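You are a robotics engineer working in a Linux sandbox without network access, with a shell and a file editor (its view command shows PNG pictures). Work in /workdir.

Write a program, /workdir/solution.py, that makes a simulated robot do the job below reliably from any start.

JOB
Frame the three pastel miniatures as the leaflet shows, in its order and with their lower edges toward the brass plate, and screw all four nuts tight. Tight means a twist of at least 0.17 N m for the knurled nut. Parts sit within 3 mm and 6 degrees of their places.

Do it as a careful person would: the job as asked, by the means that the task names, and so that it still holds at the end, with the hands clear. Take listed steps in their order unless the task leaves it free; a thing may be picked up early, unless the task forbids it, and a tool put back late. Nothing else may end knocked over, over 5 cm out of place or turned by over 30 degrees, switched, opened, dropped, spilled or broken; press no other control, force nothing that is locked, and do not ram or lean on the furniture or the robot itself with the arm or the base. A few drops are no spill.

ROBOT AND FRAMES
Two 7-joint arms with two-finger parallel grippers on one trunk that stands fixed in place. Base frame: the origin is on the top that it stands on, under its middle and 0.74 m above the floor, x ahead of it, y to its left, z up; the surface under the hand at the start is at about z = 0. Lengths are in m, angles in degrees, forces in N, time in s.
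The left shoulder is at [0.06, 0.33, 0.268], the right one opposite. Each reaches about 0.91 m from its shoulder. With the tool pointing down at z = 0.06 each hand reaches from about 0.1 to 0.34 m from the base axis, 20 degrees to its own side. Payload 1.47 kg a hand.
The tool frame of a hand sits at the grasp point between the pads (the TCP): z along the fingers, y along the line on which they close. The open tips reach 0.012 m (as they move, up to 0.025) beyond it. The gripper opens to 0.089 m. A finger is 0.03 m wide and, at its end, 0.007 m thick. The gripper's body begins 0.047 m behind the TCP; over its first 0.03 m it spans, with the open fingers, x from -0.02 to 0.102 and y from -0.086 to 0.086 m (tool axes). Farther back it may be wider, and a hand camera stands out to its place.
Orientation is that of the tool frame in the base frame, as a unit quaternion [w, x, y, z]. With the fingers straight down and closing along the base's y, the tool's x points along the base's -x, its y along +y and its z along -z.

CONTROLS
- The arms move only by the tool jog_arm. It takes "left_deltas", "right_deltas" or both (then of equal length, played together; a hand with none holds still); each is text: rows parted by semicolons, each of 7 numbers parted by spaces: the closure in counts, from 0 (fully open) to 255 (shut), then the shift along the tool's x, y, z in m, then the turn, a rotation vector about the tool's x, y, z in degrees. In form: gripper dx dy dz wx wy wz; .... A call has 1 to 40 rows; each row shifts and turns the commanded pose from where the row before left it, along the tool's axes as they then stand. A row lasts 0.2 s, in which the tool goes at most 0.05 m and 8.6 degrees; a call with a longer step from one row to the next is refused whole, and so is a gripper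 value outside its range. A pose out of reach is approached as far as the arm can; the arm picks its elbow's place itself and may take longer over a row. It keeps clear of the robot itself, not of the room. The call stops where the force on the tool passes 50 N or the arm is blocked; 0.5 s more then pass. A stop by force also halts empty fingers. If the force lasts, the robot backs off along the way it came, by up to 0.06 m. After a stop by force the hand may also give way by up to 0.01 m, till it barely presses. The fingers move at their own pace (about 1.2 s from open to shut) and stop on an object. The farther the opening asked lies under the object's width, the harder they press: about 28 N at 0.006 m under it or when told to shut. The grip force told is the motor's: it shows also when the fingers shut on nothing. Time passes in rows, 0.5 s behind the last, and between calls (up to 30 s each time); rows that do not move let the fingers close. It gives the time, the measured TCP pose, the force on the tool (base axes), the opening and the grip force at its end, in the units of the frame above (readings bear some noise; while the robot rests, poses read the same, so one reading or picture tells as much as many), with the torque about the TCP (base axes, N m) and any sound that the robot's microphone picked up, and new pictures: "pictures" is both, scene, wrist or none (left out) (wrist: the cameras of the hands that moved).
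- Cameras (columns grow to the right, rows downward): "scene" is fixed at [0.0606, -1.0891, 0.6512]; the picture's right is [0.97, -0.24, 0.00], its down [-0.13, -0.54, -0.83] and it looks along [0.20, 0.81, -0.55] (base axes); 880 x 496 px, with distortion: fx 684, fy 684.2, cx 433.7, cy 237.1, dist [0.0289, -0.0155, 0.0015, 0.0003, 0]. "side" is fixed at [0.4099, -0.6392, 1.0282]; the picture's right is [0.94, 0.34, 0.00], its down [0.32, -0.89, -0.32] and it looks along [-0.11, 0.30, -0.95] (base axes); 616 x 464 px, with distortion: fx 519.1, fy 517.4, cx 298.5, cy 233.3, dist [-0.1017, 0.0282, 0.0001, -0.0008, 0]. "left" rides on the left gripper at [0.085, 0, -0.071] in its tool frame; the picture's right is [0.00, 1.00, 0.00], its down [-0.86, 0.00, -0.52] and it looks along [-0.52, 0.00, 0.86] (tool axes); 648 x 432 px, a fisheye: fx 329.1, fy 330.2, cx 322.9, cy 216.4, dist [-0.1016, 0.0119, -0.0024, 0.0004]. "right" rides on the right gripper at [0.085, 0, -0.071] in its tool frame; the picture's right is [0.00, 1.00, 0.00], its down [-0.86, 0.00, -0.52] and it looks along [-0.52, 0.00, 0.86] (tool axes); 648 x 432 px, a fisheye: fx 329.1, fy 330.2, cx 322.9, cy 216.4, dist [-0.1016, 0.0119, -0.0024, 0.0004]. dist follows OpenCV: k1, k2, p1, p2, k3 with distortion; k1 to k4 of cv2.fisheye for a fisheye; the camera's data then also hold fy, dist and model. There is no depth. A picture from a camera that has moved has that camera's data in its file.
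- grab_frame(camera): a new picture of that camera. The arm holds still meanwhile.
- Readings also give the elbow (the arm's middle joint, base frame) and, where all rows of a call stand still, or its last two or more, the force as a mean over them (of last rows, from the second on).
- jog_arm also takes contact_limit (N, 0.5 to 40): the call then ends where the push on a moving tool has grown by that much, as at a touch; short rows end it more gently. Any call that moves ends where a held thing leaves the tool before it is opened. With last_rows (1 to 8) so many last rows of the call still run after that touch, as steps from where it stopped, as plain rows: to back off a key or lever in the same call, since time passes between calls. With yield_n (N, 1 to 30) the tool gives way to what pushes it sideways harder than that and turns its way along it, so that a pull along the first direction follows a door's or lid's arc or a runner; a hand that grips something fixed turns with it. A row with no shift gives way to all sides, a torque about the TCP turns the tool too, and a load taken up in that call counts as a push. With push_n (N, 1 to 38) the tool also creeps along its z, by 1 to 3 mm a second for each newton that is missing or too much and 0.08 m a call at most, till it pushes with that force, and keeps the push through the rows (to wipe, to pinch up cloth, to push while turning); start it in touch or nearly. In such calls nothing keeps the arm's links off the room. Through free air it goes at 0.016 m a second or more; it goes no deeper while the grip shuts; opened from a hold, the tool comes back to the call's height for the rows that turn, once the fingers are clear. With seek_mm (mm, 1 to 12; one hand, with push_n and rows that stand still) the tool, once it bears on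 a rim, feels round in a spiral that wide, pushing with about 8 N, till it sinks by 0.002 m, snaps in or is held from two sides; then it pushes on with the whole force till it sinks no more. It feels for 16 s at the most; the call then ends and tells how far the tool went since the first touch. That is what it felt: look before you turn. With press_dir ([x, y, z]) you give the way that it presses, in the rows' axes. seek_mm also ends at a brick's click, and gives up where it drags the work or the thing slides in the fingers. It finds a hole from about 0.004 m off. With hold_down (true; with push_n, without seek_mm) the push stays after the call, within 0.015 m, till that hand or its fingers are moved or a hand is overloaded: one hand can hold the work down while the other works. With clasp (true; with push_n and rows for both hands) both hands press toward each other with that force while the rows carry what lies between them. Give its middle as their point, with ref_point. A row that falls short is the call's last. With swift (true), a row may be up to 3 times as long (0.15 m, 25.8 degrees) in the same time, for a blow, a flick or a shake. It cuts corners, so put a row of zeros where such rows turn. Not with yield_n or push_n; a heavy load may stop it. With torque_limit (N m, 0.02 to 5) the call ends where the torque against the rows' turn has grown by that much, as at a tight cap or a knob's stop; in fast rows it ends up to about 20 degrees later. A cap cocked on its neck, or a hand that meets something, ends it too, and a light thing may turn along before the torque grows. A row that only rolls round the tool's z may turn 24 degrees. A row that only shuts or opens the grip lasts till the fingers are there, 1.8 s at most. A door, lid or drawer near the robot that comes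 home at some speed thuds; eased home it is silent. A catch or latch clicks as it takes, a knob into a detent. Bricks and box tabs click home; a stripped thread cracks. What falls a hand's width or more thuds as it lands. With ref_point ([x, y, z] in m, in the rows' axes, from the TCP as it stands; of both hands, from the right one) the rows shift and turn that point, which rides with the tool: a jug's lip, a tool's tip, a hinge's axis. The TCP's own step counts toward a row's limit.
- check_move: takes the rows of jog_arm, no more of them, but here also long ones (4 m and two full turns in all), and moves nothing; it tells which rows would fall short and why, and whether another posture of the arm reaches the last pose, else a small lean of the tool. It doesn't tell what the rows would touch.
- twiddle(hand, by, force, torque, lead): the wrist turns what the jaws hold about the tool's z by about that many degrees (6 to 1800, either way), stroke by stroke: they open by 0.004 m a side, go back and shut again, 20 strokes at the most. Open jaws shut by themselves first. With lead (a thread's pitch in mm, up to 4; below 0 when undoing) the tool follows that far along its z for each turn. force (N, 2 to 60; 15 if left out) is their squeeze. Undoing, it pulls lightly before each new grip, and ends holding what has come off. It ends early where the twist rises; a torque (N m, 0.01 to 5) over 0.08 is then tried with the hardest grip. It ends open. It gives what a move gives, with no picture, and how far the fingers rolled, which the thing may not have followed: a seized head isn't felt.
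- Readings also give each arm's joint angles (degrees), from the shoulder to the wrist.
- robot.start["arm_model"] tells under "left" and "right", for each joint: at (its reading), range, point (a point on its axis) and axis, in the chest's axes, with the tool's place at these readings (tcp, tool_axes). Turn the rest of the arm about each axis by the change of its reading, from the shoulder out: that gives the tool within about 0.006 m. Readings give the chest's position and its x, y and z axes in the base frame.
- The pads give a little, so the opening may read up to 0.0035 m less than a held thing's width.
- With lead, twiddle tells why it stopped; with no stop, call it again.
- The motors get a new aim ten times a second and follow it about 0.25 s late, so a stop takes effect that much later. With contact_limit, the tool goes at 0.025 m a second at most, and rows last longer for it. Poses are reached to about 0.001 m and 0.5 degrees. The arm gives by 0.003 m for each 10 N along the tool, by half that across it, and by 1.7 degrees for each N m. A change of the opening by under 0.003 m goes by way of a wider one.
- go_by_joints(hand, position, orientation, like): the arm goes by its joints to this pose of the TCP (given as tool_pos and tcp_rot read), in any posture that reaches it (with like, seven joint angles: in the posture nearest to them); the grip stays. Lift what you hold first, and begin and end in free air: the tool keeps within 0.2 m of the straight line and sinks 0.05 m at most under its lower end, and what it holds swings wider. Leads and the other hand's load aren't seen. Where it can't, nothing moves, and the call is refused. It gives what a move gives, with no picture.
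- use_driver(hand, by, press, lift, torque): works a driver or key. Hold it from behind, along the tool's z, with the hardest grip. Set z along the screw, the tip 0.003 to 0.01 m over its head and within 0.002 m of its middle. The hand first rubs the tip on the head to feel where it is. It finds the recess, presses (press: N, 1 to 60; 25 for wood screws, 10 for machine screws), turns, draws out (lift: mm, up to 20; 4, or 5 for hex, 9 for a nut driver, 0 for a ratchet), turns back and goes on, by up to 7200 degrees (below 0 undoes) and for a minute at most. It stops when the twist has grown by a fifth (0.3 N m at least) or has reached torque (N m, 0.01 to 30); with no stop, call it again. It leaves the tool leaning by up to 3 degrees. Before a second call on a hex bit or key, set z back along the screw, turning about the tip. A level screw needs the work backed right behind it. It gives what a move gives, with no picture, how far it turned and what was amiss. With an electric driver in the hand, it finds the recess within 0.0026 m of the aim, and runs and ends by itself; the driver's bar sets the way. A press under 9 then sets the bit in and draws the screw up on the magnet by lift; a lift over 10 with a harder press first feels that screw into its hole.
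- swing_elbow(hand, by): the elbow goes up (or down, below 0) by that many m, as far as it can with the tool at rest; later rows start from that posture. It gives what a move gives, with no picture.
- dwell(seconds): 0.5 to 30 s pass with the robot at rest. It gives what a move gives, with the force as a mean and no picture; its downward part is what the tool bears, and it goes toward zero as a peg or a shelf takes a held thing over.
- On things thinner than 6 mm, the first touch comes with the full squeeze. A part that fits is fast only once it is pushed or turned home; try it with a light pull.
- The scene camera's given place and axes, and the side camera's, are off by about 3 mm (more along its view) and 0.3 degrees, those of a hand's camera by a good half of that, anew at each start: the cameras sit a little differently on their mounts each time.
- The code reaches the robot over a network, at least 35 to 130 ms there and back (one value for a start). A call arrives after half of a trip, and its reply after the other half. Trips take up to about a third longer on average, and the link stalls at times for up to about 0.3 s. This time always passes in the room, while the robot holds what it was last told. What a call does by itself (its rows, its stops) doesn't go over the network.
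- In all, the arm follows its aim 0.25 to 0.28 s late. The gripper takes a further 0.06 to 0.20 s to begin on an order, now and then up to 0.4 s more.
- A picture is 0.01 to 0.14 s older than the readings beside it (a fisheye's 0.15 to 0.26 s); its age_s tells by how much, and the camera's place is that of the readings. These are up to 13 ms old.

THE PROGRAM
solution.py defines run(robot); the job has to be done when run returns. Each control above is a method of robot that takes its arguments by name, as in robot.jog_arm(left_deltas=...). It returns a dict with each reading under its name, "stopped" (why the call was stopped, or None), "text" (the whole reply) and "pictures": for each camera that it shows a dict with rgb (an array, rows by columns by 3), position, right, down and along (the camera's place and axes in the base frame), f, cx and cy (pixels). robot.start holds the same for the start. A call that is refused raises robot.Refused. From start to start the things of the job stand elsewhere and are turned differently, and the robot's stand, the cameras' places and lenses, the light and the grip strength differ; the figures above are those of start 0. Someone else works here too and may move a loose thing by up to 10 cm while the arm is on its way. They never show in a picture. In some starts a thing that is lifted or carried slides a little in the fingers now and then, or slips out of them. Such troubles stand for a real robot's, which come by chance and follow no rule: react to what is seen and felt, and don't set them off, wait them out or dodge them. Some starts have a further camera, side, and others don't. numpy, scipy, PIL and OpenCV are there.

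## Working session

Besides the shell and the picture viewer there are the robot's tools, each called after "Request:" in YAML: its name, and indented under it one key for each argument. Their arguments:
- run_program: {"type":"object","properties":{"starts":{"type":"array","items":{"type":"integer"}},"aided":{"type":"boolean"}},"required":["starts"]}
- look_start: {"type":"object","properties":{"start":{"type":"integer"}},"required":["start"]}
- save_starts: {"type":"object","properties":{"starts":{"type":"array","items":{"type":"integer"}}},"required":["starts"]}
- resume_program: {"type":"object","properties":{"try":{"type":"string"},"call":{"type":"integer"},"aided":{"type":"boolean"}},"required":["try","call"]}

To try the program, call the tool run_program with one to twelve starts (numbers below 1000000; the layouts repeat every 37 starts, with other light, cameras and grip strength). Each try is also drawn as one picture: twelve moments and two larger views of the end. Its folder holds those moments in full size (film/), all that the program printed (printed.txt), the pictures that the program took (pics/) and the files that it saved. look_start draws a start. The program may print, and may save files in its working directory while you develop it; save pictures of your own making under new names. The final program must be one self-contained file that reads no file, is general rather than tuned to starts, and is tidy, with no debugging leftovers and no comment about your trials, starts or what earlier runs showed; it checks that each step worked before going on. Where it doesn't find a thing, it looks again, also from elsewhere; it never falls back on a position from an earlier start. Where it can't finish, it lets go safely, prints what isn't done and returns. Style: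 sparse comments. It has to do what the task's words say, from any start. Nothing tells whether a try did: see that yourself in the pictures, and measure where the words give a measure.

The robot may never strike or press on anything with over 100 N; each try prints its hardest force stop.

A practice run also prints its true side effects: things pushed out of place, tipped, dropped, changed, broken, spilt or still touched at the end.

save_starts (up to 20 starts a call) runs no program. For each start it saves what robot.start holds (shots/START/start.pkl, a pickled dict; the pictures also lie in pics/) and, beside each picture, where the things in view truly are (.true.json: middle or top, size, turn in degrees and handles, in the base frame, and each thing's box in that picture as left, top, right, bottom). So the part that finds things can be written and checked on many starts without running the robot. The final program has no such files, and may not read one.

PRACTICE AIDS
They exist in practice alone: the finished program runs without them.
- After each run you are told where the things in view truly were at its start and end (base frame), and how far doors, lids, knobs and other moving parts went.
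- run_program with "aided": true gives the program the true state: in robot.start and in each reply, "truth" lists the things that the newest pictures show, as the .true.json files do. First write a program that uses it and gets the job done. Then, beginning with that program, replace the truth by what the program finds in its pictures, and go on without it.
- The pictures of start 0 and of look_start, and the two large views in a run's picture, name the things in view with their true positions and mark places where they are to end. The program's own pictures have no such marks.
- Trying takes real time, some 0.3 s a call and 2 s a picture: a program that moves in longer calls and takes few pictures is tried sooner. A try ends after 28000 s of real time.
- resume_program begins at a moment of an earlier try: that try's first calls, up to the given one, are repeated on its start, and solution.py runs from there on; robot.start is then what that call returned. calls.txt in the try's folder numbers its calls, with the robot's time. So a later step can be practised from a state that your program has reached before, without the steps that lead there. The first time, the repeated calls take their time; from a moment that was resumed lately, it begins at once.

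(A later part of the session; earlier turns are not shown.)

```bash
cd /workdir && ls dev runs && wc -l dev/p*.py && cat dev/p0_head.py dev/p1_geom.py dev/p2_kin.py
```

```text
dev:
aid.py
ba0.pkl
base0.py
dbg.py
e6.py
e7.py
e8.py
e9.py
lg.sh
lib.py
mk.sh
mont.py
old
p0_head.py
p1_geom.py
p2_kin.py
p3_cam.py
p4_fit.py
p5_parts.py
p6_hand.py
p7_bench.py
p8_handle.py
p9_job.py
rectfn.py
t_ba.py
t_ba2.py
t_clr.py
t_kin.py
t_m.py
t_mast.py
t_pane.py
t_plan.py
t_rect.py
truth.pkl

runs:
003_start0
004_start0
005_start0
006_start32
007_start32
008_start11
008_start27
009_start11
009_start27
009_start4
010_start0
010_start1
010_start4
010_start5
011_start0
012_start1
   24 dev/p0_head.py
  132 dev/p1_geom.py
  128 dev/p2_kin.py
   60 dev/p3_cam.py
  223 dev/p4_fit.py
   73 dev/p5_parts.py
  200 dev/p6_hand.py
  187 dev/p7_bench.py
  265 dev/p8_handle.py
  104 dev/p9_job.py
 1396 total
"""Frames three miniatures: sets them into their windows, adds the spacer bars and the pane, tightens the nuts."""
import itertools

import cv2
import numpy as np
from scipy.spatial.transform import Rotation

X, Y, Z = np.eye(3)

# Lengths in m, angles in degrees. A part's origin is the middle of its top face, with x across it and y
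# toward its upper edge. The frame's origin is on its mat: x along the windows, y away from the brass plate.
SIZE = {"miniature": (0.054, 0.076, 0.011), "bar": (0.018, 0.116, 0.013),
        "nut": (0.025, 0.025, 0.016), "pane": (0.26, 0.12, 0.004), "frame": (0.26, 0.12, 0.015)}
ORDER = ("sunset", "birch", "moonlight")
BOARD_TOP, MAT_TOP, REST_TOP, STUD_TOP = 0.010, 0.025, 0.038, 0.050
WINDOW_X, WINDOW_Y, WINDOW_HALF, WINDOW_DEPTH = (-0.072, 0.0, 0.072), 0.004, (0.029, 0.040), 0.003
STUDS = np.array([[-0.119, -0.045], [0.119, 0.045], [0.119, -0.045], [-0.119, 0.045]])
BOARD_MIDDLE, BOARD_HALF = np.array([0, -0.055]), np.array([0.38, 0.15])
PANE_STAND = (-0.275, -0.055)
OPEN = 0.0889


class Trouble(Exception):
    """A step did not go as planned; whoever catches it looks again."""


# ---------------------------------------------------------------- geometry

def unit(v):
    v = np.asarray(v, float)
    return v / np.maximum(np.linalg.norm(v, axis=-1, keepdims=True), 1e-12)


def rot(axis, degrees):
    return cv2.Rodrigues(unit(axis) * np.radians(degrees))[0]


def rotvec(R):
    return Rotation.from_matrix(R).as_rotvec()


def from_axes(x, y, z):
    return Rotation.from_matrix(np.c_[x, y, z]).as_matrix()


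def pose(p=(0, 0, 0), R=None):
    T = np.eye(4)
    T[:3, 3] = p
    if R is not None:
        T[:3, :3] = R
    return T


def inv(T):
    return pose(-T[:3, :3].T @ T[:3, 3], T[:3, :3].T)


def apply(T, points):
    return np.asarray(points, float) @ T[:3, :3].T + T[:3, 3]


def twist(x):
    return pose(x[:3], cv2.Rodrigues(np.array(x[3:6], float))[0])


def shifted(T, d):
    return pose(d) @ T


def raised(T, height):
    return shifted(T, height * Z)


def turned_about(point, axis, degrees):
    return pose(point, rot(axis, degrees)) @ pose(-np.asarray(point, float))


def heading(v):
    return np.degrees(np.arctan2(v[1], v[0]))


def wrapped(degrees):
    return (degrees + 180) % 360 - 180


def tilt_of(T):
    return np.degrees(np.arccos(np.clip(T[2, 2], -1, 1)))


def level(T, z):
    return pose([T[0, 3], T[1, 3], z], rot(Z, heading(T[:3, 0])))


def gap(A, B):
    return np.linalg.norm(A[:3, 3] - B[:3, 3]), np.degrees(np.linalg.norm(rotvec(A[:3, :3].T @ B[:3, :3])))


def between(A, B, share):
    turn = rotvec(A[:3, :3].T @ B[:3, :3])
    return pose(A[:3, 3] + share * (B[:3, 3] - A[:3, 3]), A[:3, :3] @ cv2.Rodrigues(share * turn)[0])


def downward(yaw):
    """Tool pointing down with its camera toward the given heading."""
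    return rot(Z, yaw) @ np.diag([1.0, -1.0, -1.0])


def sheet(T, half_x, half_y, step):
    """Grid of points on the xy plane of T: the first index runs along x, the second along y."""
    x, y = (np.arange(-round(h / step), round(h / step) + 1) * step for h in (half_x, half_y))
    return apply(T, np.stack(np.broadcast_arrays(x[:, None], y[None, :], 0.0), -1))


def capsule(a, b, radius, n):
    """Balls, as rows of x, y, z, radius, from a to b."""
    return np.c_[np.linspace(a, b, n), np.full(n, radius)]


def placed(T, balls):
    return np.c_[apply(T, balls[:, :3]), balls[:, 3]]


def box(T, size):
    """A box that hangs from the top face at T."""
    half = np.array(size) / 2
    return inv(T @ pose([0, 0, -half[2]])), half


def block(T, low, high):
    low, high = np.array(low, float), np.array(high, float)
    return inv(T @ pose((low + high) / 2)), (high - low) / 2


def in_boxes(points, boxes):
    """The points in each box's own axes, and the boxes' half sizes."""
    back, half = (np.array(column) for column in zip(*boxes))
    return points @ back[:, :3, :3].transpose(0, 2, 1) + back[:, None, :3, 3], half[:, None]


def room_to_boxes(balls, boxes):
    local, half = in_boxes(balls[:, :3], boxes)
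    d = np.abs(local) - half
    return (np.linalg.norm(np.maximum(d, 0), axis=2) + np.minimum(d.max(2), 0) - balls[:, 3]).min()


def room_to_balls(a, b):
    squares = (a[:, :3] ** 2).sum(1)[:, None] + (b[:, :3] ** 2).sum(1) - 2 * a[:, :3] @ b[:, :3].T
    return (np.sqrt(np.maximum(squares, 0)) - a[:, None, 3] - b[:, 3]).min()


def behind(eye, points, boxes):
    local, half = in_boxes(np.vstack([eye, points]), boxes)
    way = local[:, 1:] - local[:, :1] + 1e-12
    ends = np.stack([(-half - local[:, :1]) / way, (half - local[:, :1]) / way])
    enter, leave = ends.min(0).max(2), ends.max(0).min(2)
    return ((enter < leave) & (enter < 0.995) & (leave > 0)).any(0)


# ---------------------------------------------------------------- the robot's shape

class Chain:
    def __init__(self, model, chest):
        self.at = np.radians(model["at"])
        self.low, self.high = (np.radians(model["range"]) + [0.07, -0.07]).T
        self.points = apply(chest, model["point"])
        self.axes = unit(np.array(model["axis"]) @ chest[:3, :3].T)
        self.tool = chest @ pose(model["tcp"], from_axes(*model["tool_axes"]))
        self.cross = np.array([np.cross(np.eye(3), a) for a in self.axes])
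        self.square = self.cross @ self.cross
        self.shoulder = self.points[0]
        self.mirror = np.sign(self.axes[0][2])

    def forward(self, q):
        d = (q - self.at)[:, None, None]
        steps = np.tile(np.eye(4), (7, 1, 1))
        steps[:, :3, :3] += np.sin(d) * self.cross + (1 - np.cos(d)) * self.square
        steps[:, :3, 3] = self.points - np.einsum("nij,nj->ni", steps[:, :3, :3], self.points)
        for i in range(1, 7):
            steps[i] = steps[i - 1] @ steps[i]
        points = np.einsum("nij,nj->ni", steps[:, :3, :3], self.points) + steps[:, :3, 3]
        return steps[6] @ self.tool, points, np.einsum("nij,nj->ni", steps[:, :3, :3], self.axes)

    def solve(self, T, seed):
        q, best = np.clip(seed, self.low, self.high), []
        for _ in range(40):
            now, points, axes = self.forward(q)
            e = np.r_[T[:3, 3] - now[:3, 3], 0.3 * cv2.Rodrigues(T[:3, :3] @ now[:3, :3].T)[0].ravel()]
            best.append(np.linalg.norm(e))
            if best[-1] < 3e-4:
                return q
            if len(best) > 6 and best[-1] > 0.85 * best[-6]:
                break
            J = np.vstack([np.cross(axes, now[:3, 3] - points).T, 0.3 * axes.T])
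            for _ in range(2):
                step = J.T @ np.linalg.solve(J @ J.T + (1e-5 + 0.02 * best[-1]) * np.eye(6), e)
                stuck = (q + step < self.low) | (q + step > self.high)
                if not stuck.any():
                    break
                J = J * np.where(stuck, 0.05, 1)
            q = np.clip(q + step / max(1, np.abs(step).max() / 0.5), self.low, self.high)
        return None

    def seeds(self, T):
        """Joint angles to start a search from: the elbow up first, then swung aside, then with the wrist flipped."""
        wrist = T[:3, 3] - 0.27 * T[:3, 2] - self.shoulder
        if not 0.17 < np.linalg.norm(wrist) < 0.76:
            return
        ahead, span = heading(wrist), np.hypot(*wrist[:2])
        for flipped, elbow in itertools.product((False, True), (0, 40, -40, 80, -80)):
            q = np.radians([self.mirror * ahead - 0.5 * elbow, np.interp(span, [0.2, 0.45, 0.7], [-5, 15, 60]), elbow,
                            np.interp(span, [0.2, 0.5, 0.7], [165, 125, 70]), 0, 0, 0])
            straight, _, axes = self.forward(q)
            bend = np.cross(axes[5], straight[:3, 2]) * (-1 if flipped else 1)
            q[4] = np.arctan2(np.cross(axes[4], bend) @ T[:3, 2], bend @ T[:3, 2])
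            q[5] = np.arccos(np.clip(straight[:3, 2] @ T[:3, 2], -1, 1)) * (-1 if flipped else 1)
            R = self.forward(q)[0][:3, :3].T @ T[:3, :3]
            q[6] = self.mirror * np.arctan2(R[1, 0] - R[0, 1], R[0, 0] + R[1, 1])
            yield q

    def steady(self, a, b, splits=3):
        """Postures after a, up to b, between which a load tips hardly more than the two ends ask for."""
        poses = [self.forward(a + (b - a) * s)[0] for s in np.linspace(0, 1, 5)]
        ups = np.array([T[2, :3] for T in poses])
        angles = np.degrees(np.arccos(np.clip(ups @ ups[[0, -1]].T, -1, 1)))
        if angles.sum(1).max() - angles[0, 1] < 20:
            return [b]
        up = poses[2][:3, :3] @ unit(ups[0] + ups[-1])
        righted = turned_about(poses[2][:3, 3], np.cross(up, Z), np.degrees(np.arccos(min(up[2], 1)))) @ poses[2]
        q = self.solve(righted, (a + b) / 2) if splits and up[2] > 0.7 else None
        halves = [q is not None and self.steady(*ends, splits - 1) for ends in ((a, q), (q, b))]
        return halves[0] + halves[1] if all(halves) else None

    def balls(self, q):
        """The links from the foot to the wrist."""
        T, p, a = self.forward(q)
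        up, fore, side = unit(p[2] - p[1]), self.mirror * a[4], self.mirror * a
        wrist = p[6] - T[:3, 2] * (T[:3, 2] @ (p[6] - p[5]))
        bend = p[5] - 0.19 * fore
        ends = np.array([p[0] - 0.26 * Z, p[0], p[1], p[1] + 0.06 * side[1], p[1] + 0.06 * side[1] + 0.07 * up, p[2],
                         p[3], p[3] - 0.07 * side[3], p[3] - 0.07 * side[3], bend, bend, p[5] - 0.045 * side[5],
                         p[5], wrist, wrist, T[:3, 3] - 0.16 * T[:3, 2]])
        link = LINKS[:, 0].astype(int)
        return T, np.c_[ends[2 * link] + LINKS[:, 1:2] * (ends[2 * link + 1] - ends[2 * link]), LINKS[:, 2]]


LINKS = np.array([(link, share, radius) for link, (radius, n) in enumerate(
    [(0.055, 7), (0.062, 2), (0.06, 5), (0.058, 2), (0.055, 4), (0.045, 6), (0.046, 3), (0.043, 3)])
    for share in np.linspace(0, 1, n)])
MAST = np.vstack([capsule([0, 0, 0.1], [-0.155, 0, 0.72], 0.022, 22), [[0.012, 0, 0.01, 0.052], [-0.1, 0, 0.9, 0.15]],
                  capsule([-0.09, 0, 0.09], [0.06, 0, 0.09], 0.035, 6)])
MOUNT = pose([0.085, 0, -0.071], from_axes([0, 1, 0], [-0.8564, 0, -0.5163], [-0.5163, 0, 0.8564]))


def linkage(opening):
    return np.arcsin((np.clip(opening, 0, OPEN) / 2 - 0.009) / 0.055)


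def reach(opening):
    """How far the finger tips stand out beyond the TCP."""
    return 0.055 * np.cos(linkage(opening)) - 0.0298


def hand_balls(opening):
    """Fingers, gripper body and camera in the tool frame."""
    tip, pad, knee = reach(opening), opening / 2, linkage(opening) + 0.452
    half = [capsule([-0.0115, pad + 0.0035, tip - back], [0.0115, pad + 0.0035, tip - back], 0.0035, 5)
            for back in (0.0035, 0.009, 0.015)]
    half += [capsule([-0.008, pad + 0.007, tip - back], [0.008, pad + 0.007, tip - back], 0.007, 3)
             for back in (0.024, 0.034)]
    half.append(capsule([-0.008, pad + 0.018, tip - 0.05], [0.008, pad + 0.018, tip - 0.05], 0.011, 2))
    y, z = 0.035 + 0.0503 * np.sin(knee), 0.0503 * np.cos(knee) - 0.0909
    half.append(capsule([-0.01, y, z], [0.01, y, z], 0.0065, 3))
    half.append(capsule([0, 0.016, -0.1], [0, 0.008, -0.15], 0.037, 3))
    half = np.vstack(half)
    return np.vstack([half, half * [1, -1, 1, 1], capsule([0.089, 0, -0.078], [0.045, 0, -0.14], 0.019, 4),
                      [[0.089, 0.008, -0.075, 0.019], [0.089, -0.008, -0.075, 0.019], [-0.05, 0, -0.15, 0.028]]])


def part_balls(kind):
    w, l, t = SIZE[kind]
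    if kind == "nut":
        return np.array([[0.005 * np.cos(a), 0.005 * np.sin(a), -t / 2, t / 2] for a in np.arange(6) * np.pi / 3])
    x, y = (np.linspace(-1, 1, int(np.ceil(s / max(t, 0.02))) + 1) * (s - t) / 2 for s in (w, l))
    return np.array([[a, b, -t / 2, t / 2] for a in x for b in y])
```

```bash
cd /workdir && cat dev/p3_cam.py dev/p4_fit.py dev/p5_parts.py
```

```text
# ---------------------------------------------------------------- cameras

class View:
    def __init__(self, picture, T=None):
        self.rgb = np.ascontiguousarray(picture["rgb"][..., :3]).astype(np.float32)
        given = pose(picture["position"], from_axes(picture["right"], picture["down"], picture["along"]))
        self.T = given if T is None else T
        self.focal = np.array([picture["f"], picture.get("fy", picture["f"])])
        self.middle = np.array([picture["cx"], picture["cy"]])
        self.k = np.r_[picture.get("dist", []), np.zeros(5)]
        self.fisheye = picture.get("model") == "fisheye"
        self.usable = np.zeros(self.rgb.shape[:2], np.uint8)
        self.usable[3:-3, 3:-3] = 1
        if self.fisheye:
            rows, columns = np.indices(self.usable.shape)
            self.usable[np.hypot(columns - self.middle[0], rows - self.middle[1]) > 0.92 * self.focal[0]] = 0
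            self.usable[rows > self.middle[1] + 0.51 * self.focal[1]] = 0

    @property
    def eye(self):
        return self.T[:3, 3]

    def project(self, points):
        c, k = (np.asarray(points, float) - self.eye) @ self.T[:3, :3], self.k
        r = np.maximum(np.hypot(c[..., 0], c[..., 1]), 1e-9)
        angle = np.arctan2(r, c[..., 2])
        if self.fisheye:
            t = np.minimum(angle, 1.4)
            flat = c[..., :2] * (t * np.polyval([k[3], k[2], k[1], k[0], 1], t * t) / r)[..., None]
        else:
            flat = c[..., :2] * (np.tan(np.minimum(angle, 0.9)) / r)[..., None]
            x, y = flat[..., 0], flat[..., 1]
            r2 = x * x + y * y
            flat = flat * np.polyval([k[4], k[1], k[0], 1], r2)[..., None] + np.stack(
                [2 * k[2] * x * y + k[3] * (r2 + 2 * x * x), k[2] * (r2 + 2 * y * y) + 2 * k[3] * x * y], -1)
        return flat * self.focal + self.middle

    def sample(self, pixels, image=None):
        image = self.rgb if image is None else image
        grid = pixels.reshape(len(pixels), -1, 2).astype(np.float32)
        out = cv2.remap(image, grid, None, cv2.INTER_LINEAR, borderMode=cv2.BORDER_CONSTANT)
        return out.reshape(pixels.shape[:-1] + image.shape[2:])

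    def shows(self, pixels):
        return self.sample(pixels, self.usable) > 0

    def blank(self, balls):
        """Marks what these balls hide as unusable."""
        way = balls[:, :3] - self.eye
        distance = np.linalg.norm(way, axis=1)
        ahead = (way @ self.T[:3, 2] > 0.2 * distance) & (distance > 1.3 * balls[:, 3])
        across = unit(np.cross(way, self.T[:3, 2] + 1e-3))
        turn = np.linspace(0, 2 * np.pi, 12, endpoint=False)[:, None, None]
        rim = np.cos(turn) * across + np.sin(turn) * np.cross(unit(way), across)
        rim = self.project(balls[:, :3] + rim * (1.05 * balls[:, 3:] + 0.0025))
        for i in np.flatnonzero(ahead):
            cv2.fillConvexPoly(self.usable, np.int32(np.round(rim[:, i])), 0)
        self.usable = cv2.morphologyEx(self.usable, cv2.MORPH_OPEN, np.ones((15, 15), np.uint8))


# ---------------------------------------------------------------- fitting outlines to pictures
# An outline maps the eye's place to points on a thing's visible edges, the edges' directions and the way out.

def rectangle(x, y, half_x, half_y, z=0.0, step=0.004):
    rows = []
    for out, along, a, b in ((X, Y, half_x, half_y), (Y, X, half_y, half_x)):
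        for side in (1, -1):
            rows += [[[x, y, z] + side * a * out + s * along, along, side * out]
                     for s in np.linspace(0.003 - b, b - 0.003, int(2 * b / step))]
    return np.array(rows)


MAT_EDGES = np.vstack([rectangle(0, 0, *np.array(SIZE["frame"][:2]) / 2, step=0.005)]
                      + [rectangle(x, WINDOW_Y, *WINDOW_HALF, step=0.005) * [[1], [1], [-1]] for x in WINDOW_X])


def mat_outline(eye):
    return MAT_EDGES


LEAFLET_SLOPE = rot(X, 60)
LEAFLET_EDGES = rectangle(0, 0.1485, 0.21, 0.1485, step=0.006)
LEAFLET_EDGES = LEAFLET_EDGES[LEAFLET_EDGES[:, 0, 1] < 0.2] @ LEAFLET_SLOPE.T


def leaflet_outline(eye):
    return LEAFLET_EDGES


def circle(x, y, z, radius, n=20):
    turn = np.linspace(0, 2 * np.pi, n, endpoint=False)
    out = np.c_[np.cos(turn), np.sin(turn), 0 * turn]
    return np.stack([[x, y, z] + radius * out, np.cross(Z, out), out], 1)


def box_outline(size, marks=()):
    half, edges = np.array(size) / 2, []
    for (a, b, c), sb, sc in itertools.product(((0, 1, 2), (1, 0, 2), (2, 0, 1)), (1, -1), (1, -1)):
        along, out = np.eye(3)[a], sb * np.eye(3)[b] + sc * np.eye(3)[c]
        steps = np.linspace(0.0025 - half[a], half[a] - 0.0025, int(size[a] / (0.003 if size[a] > 0.03 else 0.002)) - 1)
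        edges.append((b, sb, c, sc, np.array([[out * half + s * along - half[2] * Z, along, out] for s in steps])))

    def outline(eye):
        e = eye + half[2] * Z
        facing = [(int(sb * e[b] > half[b]) + int(sc * e[c] > half[c]), c == 2 and sc == 1, rows)
                  for b, sb, c, sc, rows in edges]
        return np.vstack([rows for front, top, rows in facing if front == 1 or (front == 2 and top)] + list(marks))
    return outline


NUT_RIMS = [circle(0, 0, z, radius, 48) for radius, z in ((0.011, 0), (0.0125, -0.002), (0.0125, -0.014),
                                                          (0.0095, -0.016))]


def nut_outline(eye):
    r, out = SIZE["nut"][0] / 2, NUT_RIMS[0][:, 2]
    faces, rows = [Z, 4 * out + 3 * Z, out, 2 * out - 3 * Z, -Z], []
    for i, rim in enumerate(NUT_RIMS):
        before, after = (((eye - rim[:, 0]) * face).sum(1) > 0 for face in faces[i:i + 2])
        edges = np.stack([rim[:, 0], rim[:, 1], unit(faces[i]) + unit(faces[i + 1])], 1)
        rows.append(edges[(before != after) | (before & (i == 0))])
    if np.hypot(*eye[:2]) > 3 * r:
        for side in (1, -1):
            n = rot(Z, heading(eye) + side * np.degrees(np.arccos(r / np.hypot(*eye[:2])))) @ X
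            rows.append([[r * n + z * Z, Z, n] for z in np.linspace(-0.003, -0.013, 6)])
    return np.vstack(rows)


OUTLINES = {"miniature": box_outline(SIZE["miniature"]), "nut": nut_outline,
            "bar": box_outline(SIZE["bar"], [circle(0, y, 0, 0.0049) for y in STUDS[:2, 1]])}


def outline_at(T, outline):
    """The outline of a thing that stands at T."""
    def moved(eye):
        edges = outline(apply(inv(T), eye)) @ T[:3, :3].T
        edges[:, 0] += T[:3, 3]
        return edges
    return moved


def other_colour(inside, outside):
    return np.linalg.norm(inside - outside, axis=-1) / np.sqrt(3)


def whiter_inside(inside, outside):
    return np.maximum(inside[..., 2] - outside[..., 2], 0)


def brighter_inside(inside, outside):
    return np.maximum(inside.mean(-1) - outside.mean(-1), 0)


def find_edges(view, T, outline, contrast, radius, hiders):
    """For each visible outline point: its place, the pixel shift per m of its motion, the contrast across it."""
    edges = outline(apply(inv(T), view.eye))
    points, along, out = apply(T, edges[:, 0]), edges[:, 1] @ T[:3, :3].T, edges[:, 2] @ T[:3, :3].T
    pixels = view.project(points)
    slope = np.stack([view.project(points + 1e-4 * axis) - pixels for axis in np.eye(3)], -1) / 1e-4
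    tangent = unit(np.einsum("nij,nj->ni", slope, along))
    normal = tangent[:, ::-1] * [-1, 1]
    normal *= np.where(np.einsum("ni,nij,nj->n", normal, slope, out) < 0, -1, 1)[:, None]
    seen = view.shows(pixels + 2 * normal) & view.shows(pixels - 2 * normal)
    if hiders:
        seen &= ~behind(view.eye, points, hiders)
    if not seen.any():
        return None
    points, pixels, tangent, normal = points[seen], pixels[seen], tangent[seen], normal[seen]
    offsets = np.arange(-radius - 1, radius + 1.1, 0.5)
    line = pixels[:, None] + offsets[:, None] * normal[:, None]
    profile = sum(view.sample(line + k * tangent[:, None]) for k in (-2, -1, 0, 1, 2)) / 5
    strength = contrast(profile[:, :-4], profile[:, 4:]) * view.shows(line)[:, 2:-2]
    shade = cv2.blur(profile.mean(2), (13, 1), borderType=cv2.BORDER_REPLICATE)[:, 2:-2] + 12
    return points, np.einsum("ni,nij->nj", normal, slope[seen]), offsets[2:-2], strength, shade


def pick_edges(offsets, strength, shade, expected, spread, faint):
    """Offset of the most telling edge near where it is expected, and how far it can be trusted."""
    peak = np.zeros(strength.shape, bool)
    peak[:, 1:-1] = (strength[:, 1:-1] >= strength[:, :-2]) & (strength[:, 1:-1] > strength[:, 2:])
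    clear = peak * np.minimum(strength / shade / faint, 2.5) ** 2
    at = (clear / (1 + ((offsets - expected[:, None]) / spread) ** 2)).argmax(1)
    rows = np.arange(len(at))
    near = np.abs(offsets - offsets[at, None]) < 1.6
    mass = np.maximum(strength - 0.6 * strength[rows, at, None], 0) * near + 1e-9
    return (mass * offsets).sum(1) / mass.sum(1), np.clip(clear[rows, at] - 0.25, 0, 1)


def motion_rows(points, slope, T):
    return np.c_[slope @ T[:3, :3], np.cross(points - T[:3, 3], slope) @ T[:3, :3]]


def settle_edges(J, found, doubt, prior, radius, faint):
    """Least-squares step that lays the outline on the edges found; also the share of it that then lies on one."""
    offsets, strength, shade = found
    step = np.zeros(J.shape[1])
    for spread in np.geomspace(radius, max(0.6, radius / 5), 5):
        offset, trust = pick_edges(offsets, strength, shade, J @ step, spread, faint)
        weight = trust / (1 + ((offset - J @ step) / spread) ** 2) ** 2 / (1 + spread) ** 2
        step = np.linalg.solve(J.T @ (weight[:, None] * J) + np.diag(doubt ** -2.0),
                               J.T @ (weight * offset) + prior / doubt ** 2)
    return step, trust * (np.abs(offset - J @ step) < 1.0)


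def fit(views, T, outline, contrast, doubt, radii=(10, 5, 3), hiders=(), faint=0.1):
    """Moves T onto the thing; doubt is how far it may be off along and about its own axes (m, degrees)."""
    doubt = np.maximum(np.r_[doubt[:3], np.radians(doubt[3:])], 1e-7)
    start, hits = T, np.zeros(1)
    for radius in radii:
        found = [f for f in (find_edges(view, T, outline, contrast, radius, hiders) for view in views) if f]
        if sum(len(f[0]) for f in found) < 12:
            return T, 0.0
        points, slope, strength, shade = (np.concatenate([f[i] for f in found]) for i in (0, 1, 3, 4))
        back = inv(T) @ start
        step, hits = settle_edges(motion_rows(points, slope, T), (found[0][2], strength, shade), doubt,
                                  np.r_[back[:3, 3], rotvec(back[:3, :3])], radius, faint)
        T = T @ twist(step)
    return T, hits.mean()


def fit_frame(views, T, hiders=(), radii=(10, 5, 3)):
    return fit(views, T, mat_outline, brighter_inside, [0.01, 0.01, 0, 0, 0, 5], radii, hiders, 0.2)


def fit_mount(views, frame, mount):
    """Finds the frame, and where the camera sits on its hand, from views all round the frame."""
    doubt = np.r_[0.02, 0.02, [1e-7] * 3, 0.2, [0.002] * 3, [0.005] * 3]
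    hits = np.zeros(1)
    for radius in (10, 6, 3, 3):
        rows, parts = [], []
        for view in views:
            view.T = view.tool @ mount
            found = find_edges(view, frame, mat_outline, brighter_inside, radius, ())
            if found:
                rows.append(np.c_[motion_rows(*found[:2], frame), -motion_rows(*found[:2], view.T)])
                parts.append(found)
        if not parts:
            break
        back = inv(mount) @ MOUNT
        step, hits = settle_edges(np.vstack(rows), (parts[0][2], *(np.vstack([f[i] for f in parts]) for i in (3, 4))),
                                  doubt, np.r_[np.zeros(6), back[:3, 3], rotvec(back[:3, :3])], radius, 0.2)
        frame, mount = frame @ twist(step[:6]), mount @ twist(step[6:])
    return frame, mount, hits.mean()


# ---------------------------------------------------------------- spotting things

def stamp(half, yaw, step):
    """A thing's own x and y at each cell of a square patch in which it lies turned by yaw."""
    cells = sheet(pose(R=rot(Z, -yaw)), half, half, step)
    return cells[..., 0], cells[..., 1]


def correlate(image, kernel):
    return cv2.filter2D(image, -1, kernel.astype(np.float32), borderType=cv2.BORDER_CONSTANT)


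def spot_frame(view):
    """Best match for the white mat with its dark windows and brass plate: pose and likeness."""
    step = 0.005
    ground = sheet(pose([0.5, 0, MAT_TOP]), 0.55, 0.75, step)
    pixels = view.project(ground)
    shown = view.shows(pixels).astype(np.float32)
    image = view.sample(pixels).min(2) / 255 * shown
    best = 0.0, None
    for yaw in range(0, 360, 6):
        x, y = stamp(0.16, yaw, step)
        area = (np.abs(x) < 0.142) & (np.abs(y) < 0.072)
        pattern = np.where((np.abs(x) < 0.13) & (np.abs(y) < 0.06), 1.0, 0.4)
        pattern[(np.abs(np.abs(np.abs(x) - 0.036) - 0.036) < WINDOW_HALF[0])
                & (np.abs(y - WINDOW_Y) < WINDOW_HALF[1])] = 0.2
        pattern[(np.abs(x) < 0.03) & (np.abs(y + 0.049) < 0.0065)] = 0.2
        pattern = (pattern - pattern[area].mean()) / pattern[area].std() * area
        count = np.maximum(correlate(shown, area), 1)
        mean = correlate(image, area) / count
        spread = np.sqrt(np.maximum(correlate(image * image, area) / count - mean * mean, 0) + 0.003)
        likeness = (correlate(image, pattern) - mean * correlate(shown, pattern)) / spread / area.sum()
        at = np.unravel_index(likeness.argmax(), likeness.shape)
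        if likeness[at] > best[0]:
            best = likeness[at], pose(ground[at], rot(Z, yaw))
    return best


# ---------------------------------------------------------------- finding the loose parts
# Redness, yellowness and lightness against the grey board, in bands from a part's upper edge to its lower.
LOOKS = {"sunset": [[0.21, 0.24, 0.26, 0.26, 0.21, -0.12, -0.17, -0.10, 0.10, 0.11],
                    [-0.08, 0.02, 0.14, 0.25, 0.28, -0.19, -0.22, -0.07, 0.22, 0.23],
                    [0.26, 0.30, 0.31, 0.33, 0.31, -0.01, 0.01, 0.10, 0.29, 0.29]],
         "birch": [[0.19, 0.18, 0.20, 0.20, 0.13, 0.03, 0.03, 0.24, 0.30, 0.38],
                   [0.57, 0.59, 0.63, 0.60, 0.40, 0.18, 0.14, 0.37, 0.45, 0.56],
                   [0.16, 0.18, 0.18, 0.16, 0.09, -0.01, -0.07, 0.00, -0.03, -0.16]],
         "moonlight": [[-0.24, -0.24, -0.21, -0.24, -0.25, -0.26, -0.36, -0.23, -0.28, -0.39],
                       [-0.55, -0.56, -0.50, -0.56, -0.59, -0.59, -0.56, -0.33, -0.42, -0.58],
                       [-0.45, -0.44, -0.36, -0.47, -0.50, -0.49, -0.28, 0.02, -0.10, -0.30]],
         "bar": [[0.25], [0.30], [-0.75]], "nut": [[0.17], [0.78], [0.1]]}
PLAY = np.array([0.12, 0.2, 0.7])


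def kind_of(name):
    return "miniature" if name in ORDER else name


def tints(rgb):
    r, g, b = np.moveaxis(np.log(rgb + 6), -1, 0)
    return np.stack([r - g, (r + g) / 2 - b, (r + g + b) / 3], -1)


def expected_tints(name, y):
    bands = np.array(LOOKS[name]).T
    return bands[np.clip(((0.5 - y / SIZE[kind_of(name)][1]) * len(bands)).astype(int), 0, len(bands) - 1)]


def unlike(seen, expected):
    return np.sqrt((((seen - expected) / PLAY) ** 2).sum(-1))


def probes(name):
    """Pairs of points just inside and just outside a part's outline."""
    if name == "nut":
        ring = np.array([rot(Z, a) @ X for a in range(0, 360, 20)])
        return 0.008 * ring, 0.022 * ring
    edges = rectangle(0, 0, *np.array(SIZE[kind_of(name)][:2]) / 2, step=0.003 if name == "bar" else 0.006)
    if name == "bar":
        edges = edges[(edges[:, 2, 0] == 0) | (np.arange(len(edges)) % 3 == 0)]
    return edges[:, 0] - 0.004 * edges[:, 2], edges[:, 0] + 0.007 * edges[:, 2]


def spot_parts(image, shown, ground, name):
    """Places on a map of tints where the part shows: (score, place, yaw), the best first."""
    step = np.linalg.norm(ground[1, 0, :2] - ground[0, 0, :2])
    inner, outer = probes(name)
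    wanted = expected_tints(name, inner[:, 1])
    near = np.min([unlike(image, band) for band in np.unique(wanted, axis=0)], 0) < 1.1
    plain = np.minimum(unlike(image, [0, 0, -0.1]), unlike(image, [0.095, 0.22, 0])) < 0.5
    size = round((0.035 if name in ORDER else 0.012) / step)
    cells = np.argwhere((cv2.blur((near & shown & ~plain).astype(np.float32), (size, size)) > 0.4) & shown)
    cells = cells[::len(cells) // 2500 + 1]
    best, turn = np.full(len(cells), -1.0), np.zeros(len(cells))
    for yaw in {"nut": [0], "bar": range(0, 180, 5)}.get(name, range(0, 360, 8)):
        sides = [tuple(np.moveaxis(np.clip(cells[:, None] + np.round(p @ rot(Z, -yaw) / step).astype(int)[:, :2], 0,
                                           np.array(shown.shape) - 1), -1, 0)) for p in (inner, outer)]
        inside, outside = (unlike(image[side], wanted) for side in sides)
        fits = np.clip(1.6 - inside, -0.5, 1) * shown[sides[0]]
        stands_out = np.clip(outside - inside, -0.5, 0.6) / 0.6 * shown[sides[0]] * shown[sides[1]]
        score = np.minimum(fits.mean(1), 1.25 * stands_out.mean(1))
        turn, best = np.where(score > best, yaw, turn), np.maximum(score, best)
    found = []
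    for i in np.argsort(-best):
        if best[i] < 0.3:
            break
        place = ground[tuple(cells[i])]
        if all(np.linalg.norm(place - other[1]) > (0.02 if name == "nut" else 0.035) for other in found):
            found.append((best[i], place, turn[i]))
    return found
```

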